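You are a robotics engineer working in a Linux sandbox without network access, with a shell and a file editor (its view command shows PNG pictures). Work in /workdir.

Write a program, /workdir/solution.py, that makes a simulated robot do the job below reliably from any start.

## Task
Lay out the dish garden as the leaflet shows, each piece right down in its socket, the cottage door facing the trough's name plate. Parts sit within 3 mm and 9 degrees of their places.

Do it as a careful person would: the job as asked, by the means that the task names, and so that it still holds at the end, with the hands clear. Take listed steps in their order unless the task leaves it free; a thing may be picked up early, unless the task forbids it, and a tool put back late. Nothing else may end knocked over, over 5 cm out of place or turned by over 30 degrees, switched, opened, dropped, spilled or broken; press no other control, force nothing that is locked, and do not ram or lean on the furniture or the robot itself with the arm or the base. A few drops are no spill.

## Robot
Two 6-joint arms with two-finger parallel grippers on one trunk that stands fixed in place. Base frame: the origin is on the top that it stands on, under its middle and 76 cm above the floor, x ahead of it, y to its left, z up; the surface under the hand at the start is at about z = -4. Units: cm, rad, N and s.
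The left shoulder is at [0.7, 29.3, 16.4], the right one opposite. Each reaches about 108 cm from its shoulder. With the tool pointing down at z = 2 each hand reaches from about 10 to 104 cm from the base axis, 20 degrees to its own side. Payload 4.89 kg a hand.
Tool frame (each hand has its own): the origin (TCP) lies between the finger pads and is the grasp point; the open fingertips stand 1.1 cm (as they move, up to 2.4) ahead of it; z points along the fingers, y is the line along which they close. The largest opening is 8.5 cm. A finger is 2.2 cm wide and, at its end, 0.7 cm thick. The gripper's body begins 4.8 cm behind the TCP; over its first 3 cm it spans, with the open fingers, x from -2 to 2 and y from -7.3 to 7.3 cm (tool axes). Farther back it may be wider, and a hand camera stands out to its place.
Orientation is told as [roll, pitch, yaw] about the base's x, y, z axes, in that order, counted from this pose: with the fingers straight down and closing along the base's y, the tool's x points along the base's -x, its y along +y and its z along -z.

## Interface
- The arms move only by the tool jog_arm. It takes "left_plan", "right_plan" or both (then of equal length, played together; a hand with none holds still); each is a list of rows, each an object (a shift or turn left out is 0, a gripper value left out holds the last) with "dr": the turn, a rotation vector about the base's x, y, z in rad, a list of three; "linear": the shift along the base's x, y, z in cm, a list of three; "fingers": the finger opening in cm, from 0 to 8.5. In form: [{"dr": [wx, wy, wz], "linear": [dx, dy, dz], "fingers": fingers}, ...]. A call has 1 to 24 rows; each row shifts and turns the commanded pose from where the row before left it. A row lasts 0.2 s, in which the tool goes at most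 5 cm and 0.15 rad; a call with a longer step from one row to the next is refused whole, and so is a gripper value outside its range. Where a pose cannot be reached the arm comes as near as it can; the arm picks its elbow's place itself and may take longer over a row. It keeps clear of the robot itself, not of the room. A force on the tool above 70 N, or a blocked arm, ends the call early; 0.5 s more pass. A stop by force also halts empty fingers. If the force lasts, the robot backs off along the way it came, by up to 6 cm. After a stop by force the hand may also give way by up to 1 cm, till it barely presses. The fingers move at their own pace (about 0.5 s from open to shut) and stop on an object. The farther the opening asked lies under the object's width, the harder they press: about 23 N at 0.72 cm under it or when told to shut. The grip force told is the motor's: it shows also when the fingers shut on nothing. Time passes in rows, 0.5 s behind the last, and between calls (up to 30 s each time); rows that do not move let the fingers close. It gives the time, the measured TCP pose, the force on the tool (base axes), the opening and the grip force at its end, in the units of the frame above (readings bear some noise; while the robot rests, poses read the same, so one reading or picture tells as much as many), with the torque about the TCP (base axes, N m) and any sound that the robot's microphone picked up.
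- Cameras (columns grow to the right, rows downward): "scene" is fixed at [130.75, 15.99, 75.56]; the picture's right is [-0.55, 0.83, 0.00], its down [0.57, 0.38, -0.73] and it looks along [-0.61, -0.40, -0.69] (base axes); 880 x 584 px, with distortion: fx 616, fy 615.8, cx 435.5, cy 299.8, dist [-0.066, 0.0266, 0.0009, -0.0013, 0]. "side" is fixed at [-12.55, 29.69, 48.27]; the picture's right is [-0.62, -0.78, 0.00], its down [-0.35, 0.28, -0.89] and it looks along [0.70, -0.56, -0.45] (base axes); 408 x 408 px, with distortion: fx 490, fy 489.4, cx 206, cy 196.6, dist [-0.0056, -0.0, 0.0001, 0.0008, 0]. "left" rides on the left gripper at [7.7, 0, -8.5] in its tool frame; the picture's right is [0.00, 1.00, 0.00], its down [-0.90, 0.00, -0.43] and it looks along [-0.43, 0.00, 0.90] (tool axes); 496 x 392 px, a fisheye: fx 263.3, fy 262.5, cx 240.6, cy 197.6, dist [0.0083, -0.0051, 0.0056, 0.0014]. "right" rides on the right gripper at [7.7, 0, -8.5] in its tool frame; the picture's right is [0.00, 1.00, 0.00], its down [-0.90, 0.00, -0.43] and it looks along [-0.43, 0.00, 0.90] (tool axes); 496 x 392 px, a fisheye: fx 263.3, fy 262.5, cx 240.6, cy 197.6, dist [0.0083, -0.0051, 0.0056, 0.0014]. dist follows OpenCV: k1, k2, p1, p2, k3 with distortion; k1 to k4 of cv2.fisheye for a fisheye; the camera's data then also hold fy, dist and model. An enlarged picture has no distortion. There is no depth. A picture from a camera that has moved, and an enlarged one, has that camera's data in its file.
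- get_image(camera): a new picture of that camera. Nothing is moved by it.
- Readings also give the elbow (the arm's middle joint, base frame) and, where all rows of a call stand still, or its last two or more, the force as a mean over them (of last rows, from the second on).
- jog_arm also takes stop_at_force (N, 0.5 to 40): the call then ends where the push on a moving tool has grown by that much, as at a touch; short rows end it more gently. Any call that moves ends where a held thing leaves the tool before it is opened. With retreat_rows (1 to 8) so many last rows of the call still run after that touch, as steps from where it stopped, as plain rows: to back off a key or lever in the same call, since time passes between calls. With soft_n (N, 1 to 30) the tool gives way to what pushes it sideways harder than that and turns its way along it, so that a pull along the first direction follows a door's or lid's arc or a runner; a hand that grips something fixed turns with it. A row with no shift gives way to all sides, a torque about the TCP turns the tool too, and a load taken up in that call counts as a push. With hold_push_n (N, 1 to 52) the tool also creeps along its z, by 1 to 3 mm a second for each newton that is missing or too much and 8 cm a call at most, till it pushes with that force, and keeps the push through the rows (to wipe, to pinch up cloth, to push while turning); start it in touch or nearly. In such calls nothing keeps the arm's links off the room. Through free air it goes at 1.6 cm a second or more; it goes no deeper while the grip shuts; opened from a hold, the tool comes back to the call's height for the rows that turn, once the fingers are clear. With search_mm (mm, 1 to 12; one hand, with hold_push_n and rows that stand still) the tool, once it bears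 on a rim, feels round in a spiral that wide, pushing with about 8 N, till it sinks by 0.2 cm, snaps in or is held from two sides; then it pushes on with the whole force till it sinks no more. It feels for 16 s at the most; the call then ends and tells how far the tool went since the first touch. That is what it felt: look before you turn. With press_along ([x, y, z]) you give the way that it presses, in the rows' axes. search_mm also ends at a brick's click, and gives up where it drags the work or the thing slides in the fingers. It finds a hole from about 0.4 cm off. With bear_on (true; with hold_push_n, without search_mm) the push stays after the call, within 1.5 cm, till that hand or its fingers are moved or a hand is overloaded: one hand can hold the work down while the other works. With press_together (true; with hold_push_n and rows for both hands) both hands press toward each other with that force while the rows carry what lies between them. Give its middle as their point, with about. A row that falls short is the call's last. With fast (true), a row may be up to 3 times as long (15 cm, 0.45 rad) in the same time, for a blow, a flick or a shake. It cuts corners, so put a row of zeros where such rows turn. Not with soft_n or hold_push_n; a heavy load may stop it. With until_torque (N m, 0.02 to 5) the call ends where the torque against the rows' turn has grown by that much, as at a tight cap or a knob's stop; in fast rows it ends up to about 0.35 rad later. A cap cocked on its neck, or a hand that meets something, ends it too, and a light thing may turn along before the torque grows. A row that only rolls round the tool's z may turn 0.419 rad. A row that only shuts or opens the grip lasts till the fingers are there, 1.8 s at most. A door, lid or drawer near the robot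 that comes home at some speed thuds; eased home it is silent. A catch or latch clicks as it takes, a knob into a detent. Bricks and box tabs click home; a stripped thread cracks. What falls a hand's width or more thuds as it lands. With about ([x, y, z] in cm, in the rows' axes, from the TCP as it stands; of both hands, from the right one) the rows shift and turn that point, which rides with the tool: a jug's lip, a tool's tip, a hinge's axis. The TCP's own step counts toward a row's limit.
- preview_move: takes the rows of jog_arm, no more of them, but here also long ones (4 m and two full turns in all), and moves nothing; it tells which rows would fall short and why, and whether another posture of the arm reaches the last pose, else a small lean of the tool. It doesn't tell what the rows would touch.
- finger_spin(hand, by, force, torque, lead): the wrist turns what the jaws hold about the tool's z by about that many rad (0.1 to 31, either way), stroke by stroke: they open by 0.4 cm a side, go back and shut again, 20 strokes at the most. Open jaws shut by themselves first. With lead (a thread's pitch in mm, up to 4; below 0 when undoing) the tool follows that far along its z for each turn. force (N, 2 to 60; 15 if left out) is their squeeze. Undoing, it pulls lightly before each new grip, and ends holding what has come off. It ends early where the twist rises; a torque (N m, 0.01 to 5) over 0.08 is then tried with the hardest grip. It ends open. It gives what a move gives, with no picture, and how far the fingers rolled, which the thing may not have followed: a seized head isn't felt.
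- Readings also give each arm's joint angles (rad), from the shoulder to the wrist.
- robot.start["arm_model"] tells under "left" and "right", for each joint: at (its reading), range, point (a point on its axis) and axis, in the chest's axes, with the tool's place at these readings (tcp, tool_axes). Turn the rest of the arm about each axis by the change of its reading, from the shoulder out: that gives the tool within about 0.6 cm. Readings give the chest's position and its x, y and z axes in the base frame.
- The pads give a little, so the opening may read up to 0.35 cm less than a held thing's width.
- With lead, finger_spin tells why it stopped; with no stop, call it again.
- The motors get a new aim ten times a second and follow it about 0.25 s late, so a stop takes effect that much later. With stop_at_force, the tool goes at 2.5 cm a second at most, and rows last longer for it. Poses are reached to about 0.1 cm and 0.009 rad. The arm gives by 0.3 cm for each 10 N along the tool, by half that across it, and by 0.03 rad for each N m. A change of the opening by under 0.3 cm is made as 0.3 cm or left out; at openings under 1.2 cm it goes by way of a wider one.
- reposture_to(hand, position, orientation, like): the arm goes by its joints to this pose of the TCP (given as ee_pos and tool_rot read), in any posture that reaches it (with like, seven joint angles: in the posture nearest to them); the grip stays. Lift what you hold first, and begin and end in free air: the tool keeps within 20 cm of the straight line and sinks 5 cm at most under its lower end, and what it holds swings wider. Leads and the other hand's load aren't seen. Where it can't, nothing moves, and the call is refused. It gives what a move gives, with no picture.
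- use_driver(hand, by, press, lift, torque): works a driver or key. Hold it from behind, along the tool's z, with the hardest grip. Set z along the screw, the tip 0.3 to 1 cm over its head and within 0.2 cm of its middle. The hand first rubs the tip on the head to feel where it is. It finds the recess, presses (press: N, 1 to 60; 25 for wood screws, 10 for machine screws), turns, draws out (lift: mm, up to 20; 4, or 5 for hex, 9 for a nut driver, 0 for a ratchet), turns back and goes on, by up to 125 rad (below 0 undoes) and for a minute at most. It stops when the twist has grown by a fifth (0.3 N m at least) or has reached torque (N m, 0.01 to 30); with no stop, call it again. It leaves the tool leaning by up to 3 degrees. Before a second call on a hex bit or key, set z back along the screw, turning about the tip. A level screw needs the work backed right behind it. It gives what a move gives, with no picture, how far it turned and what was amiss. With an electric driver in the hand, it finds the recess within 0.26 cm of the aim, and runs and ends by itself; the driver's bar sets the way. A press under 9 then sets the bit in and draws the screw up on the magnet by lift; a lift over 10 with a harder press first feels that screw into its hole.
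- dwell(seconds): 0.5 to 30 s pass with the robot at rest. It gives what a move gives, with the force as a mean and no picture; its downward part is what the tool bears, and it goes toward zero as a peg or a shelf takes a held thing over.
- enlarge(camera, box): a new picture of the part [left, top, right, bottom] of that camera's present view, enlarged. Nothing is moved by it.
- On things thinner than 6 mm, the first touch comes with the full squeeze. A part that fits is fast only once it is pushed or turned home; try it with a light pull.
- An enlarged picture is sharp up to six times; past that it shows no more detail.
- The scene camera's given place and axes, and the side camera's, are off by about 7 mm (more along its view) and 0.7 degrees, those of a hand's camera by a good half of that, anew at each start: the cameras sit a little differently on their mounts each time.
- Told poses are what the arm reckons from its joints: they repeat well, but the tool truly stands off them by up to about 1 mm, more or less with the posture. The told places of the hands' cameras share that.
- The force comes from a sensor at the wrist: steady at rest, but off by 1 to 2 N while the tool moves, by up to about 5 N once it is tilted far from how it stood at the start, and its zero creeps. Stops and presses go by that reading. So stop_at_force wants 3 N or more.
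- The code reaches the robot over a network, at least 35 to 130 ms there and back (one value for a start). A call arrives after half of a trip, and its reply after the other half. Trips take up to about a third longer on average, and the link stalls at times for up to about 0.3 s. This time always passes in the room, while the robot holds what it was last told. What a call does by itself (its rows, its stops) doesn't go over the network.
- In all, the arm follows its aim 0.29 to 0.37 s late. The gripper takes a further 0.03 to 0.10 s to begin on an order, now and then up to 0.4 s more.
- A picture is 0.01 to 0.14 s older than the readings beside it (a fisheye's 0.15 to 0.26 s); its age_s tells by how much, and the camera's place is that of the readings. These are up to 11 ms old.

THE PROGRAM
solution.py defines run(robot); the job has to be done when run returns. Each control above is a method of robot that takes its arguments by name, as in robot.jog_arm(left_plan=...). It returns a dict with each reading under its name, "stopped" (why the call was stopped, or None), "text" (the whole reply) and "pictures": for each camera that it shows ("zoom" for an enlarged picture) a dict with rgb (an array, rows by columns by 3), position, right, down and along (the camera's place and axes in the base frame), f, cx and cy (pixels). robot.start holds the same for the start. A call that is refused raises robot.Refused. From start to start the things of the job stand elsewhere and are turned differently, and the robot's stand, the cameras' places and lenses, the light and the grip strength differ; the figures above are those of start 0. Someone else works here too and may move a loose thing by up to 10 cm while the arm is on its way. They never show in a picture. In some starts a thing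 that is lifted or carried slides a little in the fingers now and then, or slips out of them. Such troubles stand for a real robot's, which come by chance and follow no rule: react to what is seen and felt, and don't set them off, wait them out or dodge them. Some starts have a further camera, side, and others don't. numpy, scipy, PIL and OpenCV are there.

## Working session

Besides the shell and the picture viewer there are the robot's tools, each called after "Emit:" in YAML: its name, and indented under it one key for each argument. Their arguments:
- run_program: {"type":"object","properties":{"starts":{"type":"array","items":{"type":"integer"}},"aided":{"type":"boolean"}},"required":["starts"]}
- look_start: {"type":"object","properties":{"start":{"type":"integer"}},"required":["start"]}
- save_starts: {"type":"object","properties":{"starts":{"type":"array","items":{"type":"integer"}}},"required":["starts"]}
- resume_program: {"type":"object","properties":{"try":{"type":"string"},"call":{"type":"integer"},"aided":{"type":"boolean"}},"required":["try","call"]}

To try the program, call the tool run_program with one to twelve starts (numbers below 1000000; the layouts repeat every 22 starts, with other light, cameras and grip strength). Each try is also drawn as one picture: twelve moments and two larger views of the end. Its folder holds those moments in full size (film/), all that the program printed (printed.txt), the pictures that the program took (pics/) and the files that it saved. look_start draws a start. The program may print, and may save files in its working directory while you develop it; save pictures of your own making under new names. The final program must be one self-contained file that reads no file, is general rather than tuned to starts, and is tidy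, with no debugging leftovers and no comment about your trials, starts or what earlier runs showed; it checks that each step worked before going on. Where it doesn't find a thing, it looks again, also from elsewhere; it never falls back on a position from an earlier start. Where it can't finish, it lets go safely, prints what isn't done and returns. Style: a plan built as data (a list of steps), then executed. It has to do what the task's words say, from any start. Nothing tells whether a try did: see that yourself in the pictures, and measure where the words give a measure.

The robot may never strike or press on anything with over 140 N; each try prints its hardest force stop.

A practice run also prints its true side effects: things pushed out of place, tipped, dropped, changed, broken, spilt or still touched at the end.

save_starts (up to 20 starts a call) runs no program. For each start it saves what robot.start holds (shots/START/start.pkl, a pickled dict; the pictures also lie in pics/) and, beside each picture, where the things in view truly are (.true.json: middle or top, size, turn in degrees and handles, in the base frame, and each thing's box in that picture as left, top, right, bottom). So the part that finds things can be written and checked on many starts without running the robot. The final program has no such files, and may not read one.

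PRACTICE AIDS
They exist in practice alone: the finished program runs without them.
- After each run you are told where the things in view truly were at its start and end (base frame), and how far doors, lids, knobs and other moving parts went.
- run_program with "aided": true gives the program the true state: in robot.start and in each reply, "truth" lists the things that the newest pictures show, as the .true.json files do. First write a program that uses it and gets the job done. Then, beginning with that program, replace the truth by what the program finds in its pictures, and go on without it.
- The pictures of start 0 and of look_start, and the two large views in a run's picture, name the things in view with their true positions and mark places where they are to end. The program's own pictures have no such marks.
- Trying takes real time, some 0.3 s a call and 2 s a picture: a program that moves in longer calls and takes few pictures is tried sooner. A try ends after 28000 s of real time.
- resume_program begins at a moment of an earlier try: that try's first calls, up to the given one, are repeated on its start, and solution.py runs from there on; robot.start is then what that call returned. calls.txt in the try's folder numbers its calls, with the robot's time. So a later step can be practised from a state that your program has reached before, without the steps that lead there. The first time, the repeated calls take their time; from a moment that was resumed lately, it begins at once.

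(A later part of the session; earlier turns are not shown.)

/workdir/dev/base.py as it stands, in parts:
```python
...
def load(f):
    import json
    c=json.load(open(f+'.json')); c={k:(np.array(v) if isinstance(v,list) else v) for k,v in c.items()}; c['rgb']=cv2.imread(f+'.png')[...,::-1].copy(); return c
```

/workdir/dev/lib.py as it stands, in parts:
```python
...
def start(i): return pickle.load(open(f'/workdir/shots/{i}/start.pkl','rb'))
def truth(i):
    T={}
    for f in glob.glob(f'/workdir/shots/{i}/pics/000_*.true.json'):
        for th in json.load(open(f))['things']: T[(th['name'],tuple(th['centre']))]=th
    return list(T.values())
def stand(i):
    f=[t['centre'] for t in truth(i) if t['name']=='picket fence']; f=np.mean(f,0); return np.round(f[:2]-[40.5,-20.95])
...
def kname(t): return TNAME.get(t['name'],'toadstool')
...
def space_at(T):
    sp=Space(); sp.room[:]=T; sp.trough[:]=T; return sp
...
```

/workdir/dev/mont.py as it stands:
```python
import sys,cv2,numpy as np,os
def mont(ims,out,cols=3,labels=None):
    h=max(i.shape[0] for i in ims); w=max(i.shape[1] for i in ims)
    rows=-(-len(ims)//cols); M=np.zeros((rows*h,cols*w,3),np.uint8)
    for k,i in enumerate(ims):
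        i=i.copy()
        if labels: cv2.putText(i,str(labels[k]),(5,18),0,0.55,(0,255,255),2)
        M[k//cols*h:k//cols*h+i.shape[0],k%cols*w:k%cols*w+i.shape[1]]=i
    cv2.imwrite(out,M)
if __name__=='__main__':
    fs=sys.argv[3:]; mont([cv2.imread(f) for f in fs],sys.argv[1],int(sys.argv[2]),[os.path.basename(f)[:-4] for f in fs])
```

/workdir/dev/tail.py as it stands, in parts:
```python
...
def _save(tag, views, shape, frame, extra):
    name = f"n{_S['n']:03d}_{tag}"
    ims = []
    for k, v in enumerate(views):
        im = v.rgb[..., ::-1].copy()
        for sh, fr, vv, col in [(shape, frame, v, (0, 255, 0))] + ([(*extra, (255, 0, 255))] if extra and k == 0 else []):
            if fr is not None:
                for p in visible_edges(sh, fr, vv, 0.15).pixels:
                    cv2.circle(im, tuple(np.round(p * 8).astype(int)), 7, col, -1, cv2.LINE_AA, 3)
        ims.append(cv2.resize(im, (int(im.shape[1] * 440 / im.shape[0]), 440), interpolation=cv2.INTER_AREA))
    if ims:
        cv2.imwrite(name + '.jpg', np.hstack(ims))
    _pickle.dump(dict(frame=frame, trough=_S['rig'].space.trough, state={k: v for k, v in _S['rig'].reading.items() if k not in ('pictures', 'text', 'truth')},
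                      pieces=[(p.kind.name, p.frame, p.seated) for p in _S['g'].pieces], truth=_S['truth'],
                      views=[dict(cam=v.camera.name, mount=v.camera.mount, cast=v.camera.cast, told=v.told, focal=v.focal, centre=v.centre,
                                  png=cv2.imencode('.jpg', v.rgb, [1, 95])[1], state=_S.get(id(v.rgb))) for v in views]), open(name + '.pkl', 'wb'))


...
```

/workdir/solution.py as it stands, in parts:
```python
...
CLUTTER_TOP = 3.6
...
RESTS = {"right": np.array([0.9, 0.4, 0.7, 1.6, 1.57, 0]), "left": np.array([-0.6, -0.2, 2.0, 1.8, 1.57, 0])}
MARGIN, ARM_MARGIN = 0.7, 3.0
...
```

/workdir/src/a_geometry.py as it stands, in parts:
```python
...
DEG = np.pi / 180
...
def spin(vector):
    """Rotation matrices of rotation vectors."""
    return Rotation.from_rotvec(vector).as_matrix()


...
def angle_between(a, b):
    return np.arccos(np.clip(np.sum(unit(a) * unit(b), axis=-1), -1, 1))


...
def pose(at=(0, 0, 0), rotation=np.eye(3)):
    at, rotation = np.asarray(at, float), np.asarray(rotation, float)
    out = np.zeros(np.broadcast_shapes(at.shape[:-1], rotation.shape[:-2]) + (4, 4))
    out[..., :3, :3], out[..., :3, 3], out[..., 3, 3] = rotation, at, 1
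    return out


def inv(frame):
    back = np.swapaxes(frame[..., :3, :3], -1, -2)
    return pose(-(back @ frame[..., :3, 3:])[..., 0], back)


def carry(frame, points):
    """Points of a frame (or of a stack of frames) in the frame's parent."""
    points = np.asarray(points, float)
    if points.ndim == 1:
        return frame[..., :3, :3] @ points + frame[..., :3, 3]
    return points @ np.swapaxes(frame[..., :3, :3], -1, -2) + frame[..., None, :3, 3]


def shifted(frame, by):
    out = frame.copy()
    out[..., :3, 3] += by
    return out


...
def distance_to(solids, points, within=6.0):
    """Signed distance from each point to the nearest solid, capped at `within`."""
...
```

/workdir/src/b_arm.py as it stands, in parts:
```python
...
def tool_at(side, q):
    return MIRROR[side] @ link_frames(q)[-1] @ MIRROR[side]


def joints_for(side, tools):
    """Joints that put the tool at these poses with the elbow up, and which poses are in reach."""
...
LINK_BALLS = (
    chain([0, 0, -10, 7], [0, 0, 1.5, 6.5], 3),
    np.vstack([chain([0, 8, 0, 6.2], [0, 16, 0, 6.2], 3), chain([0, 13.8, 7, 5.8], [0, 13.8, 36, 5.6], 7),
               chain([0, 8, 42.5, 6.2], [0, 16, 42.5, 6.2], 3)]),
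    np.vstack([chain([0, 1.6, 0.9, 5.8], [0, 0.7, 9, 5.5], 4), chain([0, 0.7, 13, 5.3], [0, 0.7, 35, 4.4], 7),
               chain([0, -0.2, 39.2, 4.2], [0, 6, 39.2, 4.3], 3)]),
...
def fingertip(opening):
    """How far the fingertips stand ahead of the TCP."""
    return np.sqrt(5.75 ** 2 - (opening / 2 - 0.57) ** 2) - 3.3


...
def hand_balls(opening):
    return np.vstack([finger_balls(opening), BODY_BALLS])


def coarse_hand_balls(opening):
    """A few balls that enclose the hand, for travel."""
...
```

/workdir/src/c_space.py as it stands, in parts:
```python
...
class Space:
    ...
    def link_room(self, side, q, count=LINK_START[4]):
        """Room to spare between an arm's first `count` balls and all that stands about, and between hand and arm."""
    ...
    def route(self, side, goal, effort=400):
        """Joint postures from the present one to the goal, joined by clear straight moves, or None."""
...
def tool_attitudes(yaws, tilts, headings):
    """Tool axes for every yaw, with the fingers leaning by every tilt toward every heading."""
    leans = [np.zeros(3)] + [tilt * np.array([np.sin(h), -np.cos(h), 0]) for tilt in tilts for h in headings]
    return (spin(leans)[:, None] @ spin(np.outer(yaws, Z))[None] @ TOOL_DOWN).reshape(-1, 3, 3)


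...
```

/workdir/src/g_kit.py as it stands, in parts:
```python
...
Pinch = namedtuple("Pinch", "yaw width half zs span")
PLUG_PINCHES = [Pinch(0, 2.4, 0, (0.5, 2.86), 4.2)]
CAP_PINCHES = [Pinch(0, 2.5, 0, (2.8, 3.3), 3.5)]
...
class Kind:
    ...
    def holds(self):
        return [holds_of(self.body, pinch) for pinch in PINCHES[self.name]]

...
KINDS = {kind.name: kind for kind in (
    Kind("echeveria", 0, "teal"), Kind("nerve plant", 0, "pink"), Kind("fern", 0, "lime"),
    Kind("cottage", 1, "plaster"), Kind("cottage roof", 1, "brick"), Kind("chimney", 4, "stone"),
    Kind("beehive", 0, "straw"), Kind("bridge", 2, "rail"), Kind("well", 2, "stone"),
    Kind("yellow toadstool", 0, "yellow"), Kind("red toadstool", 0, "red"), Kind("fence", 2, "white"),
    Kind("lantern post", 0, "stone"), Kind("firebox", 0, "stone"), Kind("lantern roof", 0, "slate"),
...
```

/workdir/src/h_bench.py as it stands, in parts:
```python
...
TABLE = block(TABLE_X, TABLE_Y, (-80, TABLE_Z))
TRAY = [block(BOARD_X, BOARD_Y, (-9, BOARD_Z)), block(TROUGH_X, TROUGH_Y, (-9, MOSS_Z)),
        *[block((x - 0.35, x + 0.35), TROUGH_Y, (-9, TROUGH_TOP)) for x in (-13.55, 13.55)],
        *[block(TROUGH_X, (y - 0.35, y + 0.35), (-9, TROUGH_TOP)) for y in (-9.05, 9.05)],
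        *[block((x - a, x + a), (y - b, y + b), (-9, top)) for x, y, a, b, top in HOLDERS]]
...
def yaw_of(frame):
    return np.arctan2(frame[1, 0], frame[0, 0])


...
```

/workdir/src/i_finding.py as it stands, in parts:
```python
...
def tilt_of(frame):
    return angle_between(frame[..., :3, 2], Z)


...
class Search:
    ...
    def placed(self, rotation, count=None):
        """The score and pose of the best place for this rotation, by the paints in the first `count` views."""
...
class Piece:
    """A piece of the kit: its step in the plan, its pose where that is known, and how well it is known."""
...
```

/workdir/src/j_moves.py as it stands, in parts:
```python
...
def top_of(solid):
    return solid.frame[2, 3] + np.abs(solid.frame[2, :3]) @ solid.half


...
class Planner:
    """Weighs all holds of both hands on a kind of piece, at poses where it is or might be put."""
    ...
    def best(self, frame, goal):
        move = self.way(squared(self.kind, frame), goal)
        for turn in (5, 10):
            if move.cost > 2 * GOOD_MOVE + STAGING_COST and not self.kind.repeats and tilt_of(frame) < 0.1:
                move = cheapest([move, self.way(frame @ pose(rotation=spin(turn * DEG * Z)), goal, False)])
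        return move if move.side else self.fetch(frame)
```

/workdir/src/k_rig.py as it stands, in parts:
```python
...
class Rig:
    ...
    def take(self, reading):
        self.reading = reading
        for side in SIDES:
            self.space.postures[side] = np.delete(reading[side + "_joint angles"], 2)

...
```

```bash
cd /workdir && cat > src/l_plan.py <<'E'
# ---------------------------------------------------------------- the plan

# The leaflet's steps, in its order. A step seats a piece on the trough or on another piece: where its foot comes
# to be, in the frame of what it goes on, and how deep it goes in. No piece is turned against the trough, whose y
# points to the name plate, as the cottage's y does to its door.
Step = namedtuple("Step", "piece on foot depth")
PLAN = [
    Step("echeveria", "trough", (-10.8, -5.6, -0.6), 1.2),
    Step("nerve plant", "trough", (-6.0, -5.5, -0.6), 1.2),
    Step("fern", "trough", (2.0, -5.5, -0.6), 1.2),
    Step("cottage", "trough", (8.7, -4.5, -0.2), 0.8),
    Step("cottage roof", "cottage", (0, 0, 3.5), 0.7),
    Step("chimney", "cottage roof", (-1.2, 0, 1.7), 1.6),
    Step("beehive", "trough", (-10.6, 0, -0.6), 1.2),
    Step("bridge", "trough", (-2.8, 1.2, -0.6), 1.2),
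    Step("well", "trough", (4.7, 1.7, -0.2), 0.8),
    Step("yellow toadstool", "trough", (-5.6, 6.2, -0.6), 1.2),
    Step("red toadstool", "trough", (11.0, 1.4, -0.6), 1.2),
    Step("fence", "trough", (3.8, 6.6, -0.6), 1.2),
    Step("fence", "trough", (10.0, 6.6, -0.6), 1.2),
    Step("lantern post", "trough", (-10.1, 5.8, -0.6), 1.2),
    Step("firebox", "lantern post", (0, 0, 3.6), 0.7),
    Step("lantern roof", "firebox", (0, 0, 1.8), 0.6),
]
E
sed -i 's/PLUG_PINCHES = \[Pinch(0, 2.4, 0, (0.5, 2.86), 4.2)\]/PLUG_PINCHES = [Pinch(0, 2.4, 0, (0.5, 2.86), 4.5)]/' src/g_kit.py
cat > dev/t36.py <<'E'
exec(open('/workdir/dev/lib.py').read())
def goals():
    G={}; out=[]
    for s in PLAN: g=np.array(s.foot)+G.get(s.on,0); G[s.piece]=g; out.append(g)
    return out
rng=np.random.default_rng(0)
def skin(k):
    E=k.body.corners[k.body.ends]; return (E[:,None,0]+np.linspace(0,1,9)[:,None]*(E[:,None,1]-E[:,None,0])).reshape(-1,3)
def true_pieces(i):
    T=truth(i); T=T if len([t for t in T if 'leaflet' not in t['name']])==16 else T+truth(i+22); T=[t for t in T if 'leaflet' not in t['name']]; out=[]; used=[]
    tr=pose(O+[*stand(i),0]); G=placed([TABLE]+TRAY,tr)
    for s in PLAN:
        name=s.piece
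        t=next(t for t in T if (kname(t)==name or kname(t)=='toadstool' and 'toad' in name and 'toad' in t['name']) and not any(t is u for u in used)); used.append(t)
        k=KINDS[name]; R=spin((t['yaw']+180)*DEG*Z); f=pose(t['centre']-R@[0,0,t['size'][2]/2],R)
        if t['tilt']>3:
            c=[]
            for h in rng.permutation(np.arange(0,360,15))*DEG:
                for s_ in ([0] if not k.repeats else np.arange(0,360,15)*DEG):
                    R=spin(h*Z)@spin(t['tilt']*DEG*Y)@spin(s_*Z)
                    if k.repeats and t['tilt']<60 and abs((yaw_of(pose(rotation=R))/DEG-t['yaw'])%180-90)<80: continue
                    f=pose(t['centre']-R@[0,0,t['size'][2]/2],R); d=distance_to(G,carry(f,skin(k))).min(); c.append((round(abs(d)/.15),len(c),f))
            f=min(c,key=lambda e:e[:2])[2]
        out.append(Piece(k,s,f,t['tilt']<=3))
    return out
def tall(sp,P,but=None): sp.tall=[s for o in P if o is not but for s in placed(o.kind.bulk,o.frame) if top_of(s)>CLUTTER_TOP]
def describe(sp,side,path):
    if not path: return 'NOROUTE'
    q=np.vstack([np.linspace(a,b,20) for a,b in zip(path,path[1:])]); p=tool_at(side,q)[:,:3,3]-sp.room[:3,3]
    return f"n{len(path)} len {np.linalg.norm(np.diff(p,axis=0),axis=1).sum():.0f}/{np.linalg.norm(p[0]-p[-1]):.0f} top {p[:,2].max():.0f}"
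def run_layout(i,verbose=False):
    tr=pose(O+[*stand(i),0]); sp=space_at(tr); P=true_pieces(i); t00=time.time()
    sp.postures={k:v.copy() for k,v in RESTS.items()}; cur='right'; stats=[]
    for p,at in zip(P,goals()):
        for hop in range(4):
            tall(sp,P); t0=time.time(); pl=Planner(sp,p.kind,[o for o in P if o is not p]); m=pl.best(p.frame,tr@pose(at)); tp=time.time()-t0
            if not m.side: print(i,'   NONE',p.kind.name,p.middle-tr[:3,3],round(tilt_of(p.frame)/DEG),f'{tp:.0f}s',flush=True); break
            goal=m.put@inv(m.take)@p.frame; staged=m.purpose!='seat'; side=m.side
            bad=''
            if side!=cur:
                if not sp.route(cur,RESTS[cur]): bad+=' NOREST'
                sp.postures[cur]=RESTS[cur].copy(); cur=side
            sp.riding[side]=coarse_hand_balls(m.pinch.span); a=describe(sp,side,sp.route(side,m.postures[0])); sp.postures[side]=m.postures[0]
            tall(sp,P,p); sp.loaded=side; sp.riding[side]=np.vstack([coarse_hand_balls(m.pinch.width),[*carry(inv(m.take),p.middle),p.kind.shape.radius-.6]])
            b=describe(sp,side,sp.route(side,m.postures[2])); sp.loaded=None; sp.riding[side]=coarse_hand_balls(m.pinch.span); sp.postures[side]=m.postures[2]
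            room=sp.link_room(side,m.postures).min(); stats.append(b)
            if verbose or staged or bad or 'NO' in a+b or room<0 or m.cost>3.5 or time.time()-t0>4 or int(b.split('top ')[1])>14:
                print(f"{i} {p.kind.name:13.13s} {(p.middle-tr[:3,3])[:2].round(0)} t{tilt_of(p.frame)/DEG:.0f} {side[0]} w{m.pinch.width:.1f} c{m.cost:.1f} {angle_between(m.take[:3,2],-Z)/DEG:.0f}/{angle_between(m.put[:3,2],-Z)/DEG:.0f} {'%s %.0f'%(m.purpose,tilt_of(goal)/DEG) if staged else ''} room {room:.1f} {'NOAPPROACH' if 'NO' in a else ''} carry {b}{bad} {tp:.0f}+{time.time()-t0-tp:.0f}s",flush=True)
            p.frame=goal
            if not staged: break
        p.frame=tr@pose(at)
    print(i,f'cpu {time.time()-t00:.0f} detours',sum(not s.startswith('n2') for s in stats),flush=True)
if __name__=='__main__':
    for i in map(int,sys.argv[1:]): run_layout(i)
E
(python dev/t36.py 0 1 2 3 4 5 6 7 8 9 10 > dev/o1.txt 2>&1 & python dev/t36.py 11 12 13 14 15 16 17 18 19 20 21 > dev/o2.txt 2>&1; wait); cat dev/o1.txt dev/o2.txt
```

```text
0 fern          [ 23. -21.] t85 r w2.4 c7.0 29/20 stage 90 room 0.2  carry n3 len 59/56 top 11 2+0s
0 well          [-30.  18.] t0 r w3.0 c0.9 0/0  room 1.8  carry n3 len 43/39 top 15 0+0s
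0 red toadstool [-57.  -5.] t163 r w2.5 c6.3 53/20 stage 90 room 1.5  carry n3 len 52/52 top 10 2+0s
0 firebox       [ 14. -19.] t90 r w2.3 c10.3 30/30 fetch 90 room 3.5  carry n3 len 54/52 top 13 3+0s
0 cpu 19 detours 17
1 cottage       [-38. -20.] t0 r w3.6 c1.9 10/10  room 0.7  carry n4 len 101/49 top 16 0+1s
1 beehive       [30.  7.] t0 r w2.6 c4.5 30/30 stage 0 room 2.1  carry n4 len 48/46 top 9 0+0s
1 well          [-20.  -9.] t0 l w3.0 c0.8 30/30  room 4.6  carry n2 len 28/27 top 15 0+0s
1 cpu 13 detours 9
2 beehive       [ 26. -17.] t0 r w2.6 c5.9 40/40 stage 0 room -0.1  carry n4 len 58/56 top 11 0+0s
2 lantern roof  [-56.  -5.] t0 r w3.4 c3.8 30/30  room 0.8 NOAPPROACH carry NOROUTE 3+6s
2 cpu 20 detours 15
3 chimney       [-51. -20.] t0 r w1.4 c2.2 40/40  room 2.3  carry n4 len 76/60 top 16 0+1s
3 beehive       [21. -0.] t0 r w2.6 c4.2 10/10 stage 0 room 5.1  carry n2 len 44/43 top 8 1+0s
3 well          [-18. -10.] t0 l w3.0 c0.8 30/30  room 3.6  carry n2 len 28/27 top 15 0+0s
3 red toadstool [-33.  -7.] t0 r w2.5 c1.1 10/10  room 2.0  carry n4 len 73/45 top 16 1+0s
3 cpu 15 detours 9
4 cottage       [-38. -21.] t0 r w4.6 c2.1 0/0  room 2.2  carry n4 len 98/49 top 15 0+1s
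4 cottage roof  [-25.   8.] t0 r w4.4 c2.0 10/10  room -0.0  carry n3 len 45/37 top 9 0+0s
4 chimney       [-19. -11.] t0 l w1.4 c3.6 50/50  room 0.2  carry n2 len 29/28 top 12 0+1s
4 well          [-42.  18.] t0 r w3.0 c0.9 20/20  room 2.5  carry n2 len 53/50 top 15 0+1s
4 cpu 17 detours 6
5 echeveria     [-41. -20.] t0 l w2.4 c1.8 10/10  room 1.3 NOAPPROACH carry n2 len 34/34 top 9 1+2s
5 cottage roof  [-22. -12.] t0 r w4.4 c2.9 10/10  room -0.3  carry n4 len 96/32 top 15 0+1s
5 beehive       [ 16. -14.] t0 r w2.6 c4.1 10/10 stage 0 room 2.7  carry n3 len 52/49 top 14 1+0s
5 well          [-49.  15.] t0 r w3.0 c0.9 20/20  room 2.0  carry n2 len 59/56 top 15 0+1s
5 red toadstool [-57.  -3.] t0 r w2.5 c1.7 40/40  room 0.9  carry n2 len 70/68 top 16 1+0s
5 lantern post  [-37.  21.] t107 l w2.4 c5.4 47/60 stage 0 room 4.6  carry n3 len 25/24 top 10 1+0s
5 cpu 21 detours 12
6 nerve plant   [ 12. -20.] t0 r w2.4 c5.1 20/20 stage 0 room 0.8  carry n3 len 52/51 top 10 4+0s
6 well          [-54.  -8.] t0 r w3.0 c1.8 40/40  room 1.0  carry n3 len 65/59 top 16 0+0s
6    NONE firebox [ 29.5  -14.83  -2.8 ] 0 4s
6 cpu 21 detours 12
7 cottage roof  [-38. -18.] t9 r w5.4 c2.6 12/10  room 2.2  carry n3 len 102/50 top 15 0+1s
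7 chimney       [-46. -22.] t0 r w1.4 c2.3 20/20  room 2.2  carry n4 len 89/56 top 16 0+1s
7 beehive       [21. 14.] t0 r w2.6 c4.3 20/20 stage 0 room 5.1  carry n3 len 38/37 top 10 0+0s
7 well          [-47. -16.] t0 l w3.0 c1.0 40/40  room 2.1  carry n2 len 56/55 top 15 0+0s
7 cpu 16 detours 9
8 beehive       [ 13. -21.] t106 r w2.6 c8.9 20/30 stage 90 room 0.3  carry n3 len 55/52 top 15 1+1s
8 beehive       [-14.  23.] t90 l w2.6 c5.4 30/60 stage 0 room 5.1  carry n4 len 48/4 top 13 0+1s
8 well          [-47. -20.] t0 l w3.0 c0.8 30/30  room 1.9  carry n2 len 57/56 top 15 0+0s
8 firebox       [17. 18.] t90 r w2.3 c5.1 20/20 stage 90 room 5.1  carry n3 len 32/31 top 9 3+1s
8 cpu 22 detours 12
9 beehive       [24. 15.] t0 r w2.6 c4.9 40/40 stage 0 room 1.5  carry n4 len 36/35 top 11 0+0s
9 well          [-22.  -2.] t0 r w3.0 c1.2 30/30  room 0.0  carry n4 len 39/28 top 15 0+0s
9 cpu 12 detours 14
10 nerve plant   [31. -3.] t87 r w2.4 c5.5 23/20 stage 90 room 3.3  carry n3 len 54/51 top 11 1+1s
10 cottage       [-39. -21.] t0 r w3.6 c1.6 0/0  room 2.2  carry n4 len 98/51 top 15 0+1s
10 beehive       [20. 13.] t0 r w2.6 c4.3 20/20 stage 0 room 5.1  carry n3 len 37/37 top 10 0+0s
10 well          [-46.  16.] t0 l w3.0 c1.1 40/40  room 5.1  carry n2 len 52/52 top 15 0+0s
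10 cpu 18 detours 12
11 nerve plant   [ 23. -20.] t87 r w2.4 c10.4 40/40 fetch 87 room 1.6  carry n4 len 58/56 top 11 3+0s
11    NONE fern [29.39  6.73 -2.81] 86 2s
11 well          [-22.  12.] t0 r w3.0 c0.8 30/30  room 2.1  carry n2 len 30/29 top 15 0+0s
11 red toadstool [-49.  14.] t0 r w2.5 c1.3 10/10  room 1.1  carry n3 len 75/62 top 16 1+0s
11 cpu 17 detours 13
12 cottage       [-41. -21.] t0 r w3.6 c1.7 0/0  room 2.3  carry n4 len 99/52 top 16 0+1s
12 beehive       [18.  8.] t0 r w2.6 c4.1 10/10 stage 0 room 5.1  carry n2 len 37/36 top 8 0+0s
12 well          [-33.  -2.] t0 l w3.0 c1.0 40/40  room 4.7  carry n2 len 39/38 top 15 0+0s
12 red toadstool [-49.  16.] t0 r w2.5 c1.0 10/10  room 1.9  carry n2 len 67/62 top 15 1+0s
12 cpu 14 detours 8
13 beehive       [31.  2.] t0 r w2.6 c4.5 30/30 stage 0 room 2.0  carry n4 len 51/50 top 9 0+0s
13 well          [-22. -12.] t0 l w3.0 c0.8 30/30  room 2.5  carry n2 len 32/31 top 15 0+0s
13 red toadstool [-46.  16.] t0 r w2.5 c1.0 10/10  room 2.1  carry n2 len 63/59 top 15 1+0s
13 cpu 13 detours 10
14 cottage       [-40. -20.] t90 r w3.6 c10.4 30/30 fetch 90 room 1.1  carry n3 len 53/51 top 10 5+0s
14 cottage roof  [-21.  -7.] t0 r w4.4 c3.2 10/10  room -0.3  carry n4 len 98/31 top 13 0+2s
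14 beehive       [ 7. 23.] t106 r w2.6 c7.6 46/60 stage 0 room -0.7  carry n4 len 31/19 top 15 0+0s
14 well          [-32.  14.] t0 r w3.0 c0.9 10/10  room 1.9  carry n3 len 51/39 top 15 0+0s
14 red toadstool [-53.  -6.] t0 r w2.5 c2.5 40/40  room 1.1  carry n3 len 70/63 top 15 1+1s
14 cpu 19 detours 15
15 nerve plant   [ 22. -20.] t87 r w2.4 c6.1 22/70 stage 0 room 1.0  carry n4 len 56/55 top 11 1+1s
15 chimney       [-49. -19.] t0 r w1.4 c2.1 30/30  room 2.2  carry n4 len 82/58 top 16 0+1s
15 beehive       [26.  0.] t0 r w2.6 c4.4 20/20 stage 0 room 5.1  carry n3 len 49/47 top 10 0+0s
15 well          [-25.  -0.] t0 l w3.0 c1.0 30/30  room 3.5  carry n2 len 32/31 top 15 0+0s
15 cpu 16 detours 10
16 cottage       [-39. -21.] t0 r w3.6 c1.9 0/0  room 2.2  carry n4 len 98/51 top 15 0+1s
16 cottage roof  [-22.  -6.] t0 r w4.4 c4.0 50/50  room 0.1  carry n4 len 66/29 top 19 0+0s
16 beehive       [27. 14.] t0 r w2.6 c4.6 30/30 stage 0 room 2.5  carry n4 len 43/42 top 9 0+0s
16 bridge        [-51.  -9.] t51 l w6.2 c7.1 23/20 stage 90 room -0.6  carry n4 len 51/49 top 10 2+0s
16 bridge        [-14.  23.] t90 l w6.2 c2.1 40/50  room 4.2  carry n4 len 33/22 top 17 0+0s
16 well          [-41.  15.] t0 r w3.0 c0.8 20/20  room 3.3  carry n2 len 50/48 top 15 0+0s
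16 lantern roof  [-51. -19.] t0 r w3.4 c3.6 30/30  room 2.2  carry n3 len 54/47 top 14 2+1s
16 cpu 18 detours 12
17 cottage roof  [-42. -18.] t9 r w4.4 c3.7 1/10  room 0.6  carry n6 len 132/51 top 18 0+3s
17 beehive       [26.  3.] t0 r w2.6 c4.4 20/20 stage 0 room 5.1  carry n3 len 47/46 top 10 0+1s
17 well          [-46. -22.] t90 l w3.0 c2.3 30/60  room 1.9  carry n3 len 60/56 top 15 0+0s
17 cpu 21 detours 10
18 beehive       [ 28. -20.] t0 r w2.6 c4.6 30/30 stage 0 room 0.1  carry n3 len 63/61 top 9 0+0s
18 well          [-35.  13.] t0 l w3.0 c0.9 40/40  room 5.1  carry n2 len 41/40 top 15 0+0s
18 lantern post  [-57.  14.] t107 l w2.4 c6.0 57/50 stage 0 room 1.8  carry n3 len 46/45 top 9 1+1s
18 cpu 17 detours 13
19 fern          [ 26. -20.] t0 r w2.4 c2.4 40/40  room -0.3  carry n3 len 28/27 top 10 0+0s
19 cottage roof  [-48. -21.] t0 r w4.4 c2.7 10/10  room 0.4 NOAPPROACH carry NOROUTE 0+5s
19 well          [-22.  -4.] t0 r w3.0 c1.0 10/10  room 0.8  carry n4 len 79/28 top 15 0+1s
19 red toadstool [-36.  15.] t0 r w2.5 c1.0 10/10  room 2.7  carry n3 len 67/49 top 15 1+0s
19 lantern post  [-43.  20.] t107 l w2.4 c4.7 3/20 stage 90 room 0.8  carry n3 len 30/29 top 9 2+0s
19 lantern post  [-12.  23.] t90 r w1.2 c2.1 50/40  room 2.5  carry n3 len 22/15 top 15 0+0s
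19 firebox       [29. -9.] t0 r w2.3 c3.4 30/30  room -0.6  carry n3 len 40/39 top 13 2+0s
19 cpu 20 detours 15
20 cottage       [-39. -18.] t0 r w3.6 c1.6 10/10  room 0.4  carry n4 len 110/49 top 15 0+1s
20 chimney       [-37.  -1.] t0 r w1.4 c2.0 0/0  room 1.4  carry n4 len 74/45 top 15 0+1s
20 beehive       [-4. 23.] t106 r w2.6 c7.4 6/10 stage 90 room 3.4  carry n3 len 12/11 top 10 1+0s
20 beehive       [-14.  27.] t90 r w2.6 c5.2 30/60 stage 0 room 4.3  carry n3 len 5/1 top 9 0+0s
20 well          [-26.  -1.] t0 l w3.0 c0.8 40/40  room 5.1  carry n2 len 31/30 top 15 0+0s
20 red toadstool [-25.  -9.] t0 r w2.5 c1.1 10/10  room 1.9  carry n4 len 79/38 top 15 1+0s
20 cpu 16 detours 10
21 fern          [14. 20.] t85 l w2.4 c3.8 38/50  room 4.1  carry n3 len 28/28 top 11 0+0s
21 cottage       [-40. -21.] t0 r w4.6 c2.1 0/0  room 2.3  carry n4 len 98/51 top 16 0+1s
21 beehive       [21. -3.] t0 r w2.6 c4.5 20/20 stage 0 room 1.9  carry n2 len 46/45 top 8 0+0s
21 well          [-26.  10.] t0 r w3.0 c0.9 20/20  room 1.8  carry n3 len 37/33 top 15 0+1s
21 lantern post  [-57.  -5.] t107 l w2.4 c5.1 3/20 stage 90 room 0.4  carry n3 len 54/52 top 9 2+1s
21 cpu 16 detours 12
```

```bash
cd /workdir && cat > dev/t37.py <<'E'
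exec(open('/workdir/dev/t36.py').read().split("if __name__")[0])
for i,name in ((6,'firebox'),(11,'fern'),(19,'firebox')):
    tr=pose(O+[*stand(i),0]); sp=space_at(tr); P=true_pieces(i); sp.postures={k:v.copy() for k,v in RESTS.items()}
    for p,at in zip(P,goals()):
        if p.kind.name==name: break
        p.frame=tr@pose(at)
    A=tool_attitudes(np.arange(-180,180,3)*DEG,np.arange(10,76,2.5)*DEG,np.arange(-90,60,2)*DEG)
    for level in (0.03,0.2,0.4):
      B=A[np.abs(A[:,2,1])<level]
      for bite in (0.3,0.7):
        mid=carry(p.frame,[0,0,0.9 if name=='firebox' else 1.7])+[0,0,.2]; w=p.kind.holds[0].pinch
        tools=pose(mid-(fingertip(w.width)-bite)*B[:,:,2],B); q,ok=joints_for('right',tools); q2,ok2=joints_for('right',shifted(tools,6*Z)); ok&=ok2
        t=tools[ok]; q=q[ok]; room=sp.link_room('right',q)+MARGIN; hb=np.vstack([hand_balls(w.span),LINK_BALLS[4]])
        keep=room>-.8; t,q,room=t[keep],q[keep],room[keep]
        g=(distance_to(placed([TABLE]+TRAY,tr),carry(t,hb[:,:3]))-hb[:,3]).min(1)
        k=np.minimum(room,3*g).argmax(); z=t[k][:3,2]
        print(i,name,level,bite,ok.sum(),f'room {room[k]:.2f} ground {g[k]:.2f} tilt {np.arccos(-z[2])/DEG:.0f} head {np.arctan2(z[1],z[0])/DEG:.0f} y.z {t[k][2,1]:.2f}',q[k],f'min tilt {angle_between(t[:,:3,2],-Z).min()/DEG:.0f}')
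E
python dev/t37.py
```

```text
6 firebox 0.03 0.3 1891 room 0.39 ground 0.18 tilt 42 head -34 y.z 0.02 [0.05 1.57 0.15 2.35 1.99 0.54] min tilt 38
6 firebox 0.03 0.7 1813 room -0.34 ground -0.09 tilt 42 head -32 y.z 0.01 [0.04 1.56 0.18 2.39 1.96 0.49] min tilt 40
6 firebox 0.2 0.3 13390 room 0.39 ground 0.18 tilt 42 head -34 y.z 0.02 [0.05 1.57 0.15 2.35 1.99 0.54] min tilt 38
6 firebox 0.2 0.7 12830 room -0.34 ground -0.09 tilt 42 head -32 y.z 0.01 [0.04 1.56 0.18 2.39 1.96 0.49] min tilt 40
6 firebox 0.4 0.3 28851 room 0.39 ground 0.18 tilt 42 head -34 y.z 0.02 [0.05 1.57 0.15 2.35 1.99 0.54] min tilt 38
6 firebox 0.4 0.7 27718 room -0.34 ground -0.09 tilt 42 head -32 y.z 0.01 [0.04 1.56 0.18 2.39 1.96 0.49] min tilt 40Traceback (most recent call last):
  File "/workdir/dev/t37.py", line 16, in <module>
    k=np.minimum(room,3*g).argmax(); z=t[k][:3,2]
ValueError: attempt to get argmax of an empty sequence
```

```bash
cd /workdir && cat > dev/t38.py <<'E'
exec(open('/workdir/dev/t36.py').read().split("if __name__")[0])
print([t for t in truth(11) if 'fern' in t['name']],stand(11))
ims=[]
for i,names in ((11,['fern','nerve']),(33,['fern']),(0,['firebox','fern']),(8,['beehive']),(14,['cottage']),(7,['cottage roof']),(16,['bridge']),(15,['firebox']),(9,['lantern roof']),(2,['bridge'])):
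  for nm in names:
    for cam in ('scene',):
        J=json.load(open(f'shots/{i}/pics/000_{cam}.true.json'))['things']; t=[t for t in J if t['name'].endswith(nm) or nm=='nerve' and nm in t['name']]
        if not t: continue
        b=t[0]['box']; c=(int((b[0]+b[2])/2),int((b[1]+b[3])/2)); im=np.pad(start(i)['pictures'][cam]['rgb'][...,::-1],((50,50),(50,50),(0,0)))[c[1]:c[1]+100,c[0]:c[0]+100]
        im=cv2.resize(im,(300,300),interpolation=cv2.INTER_CUBIC); cv2.putText(im,f'{i} {nm}',(5,20),0,.6,(0,255,0),2); ims.append(im)
ims+=[0*ims[0]]*(12-len(ims)); cv2.imwrite('v/a.jpg',np.vstack([np.hstack(ims[k:k+4]) for k in (0,4,8)]))
E
python dev/t38.py
```

```text
[{'name': 'plug fern', 'centre': [109.0, -12.6, -2.8], 'size': [3.7, 3.3, 5.9], 'yaw': -40.0, 'tilt': 86, 'foot_top_z': [-5.4, -0.1], 'box': [160, 328, 181, 341]}] [0. 0.]
```

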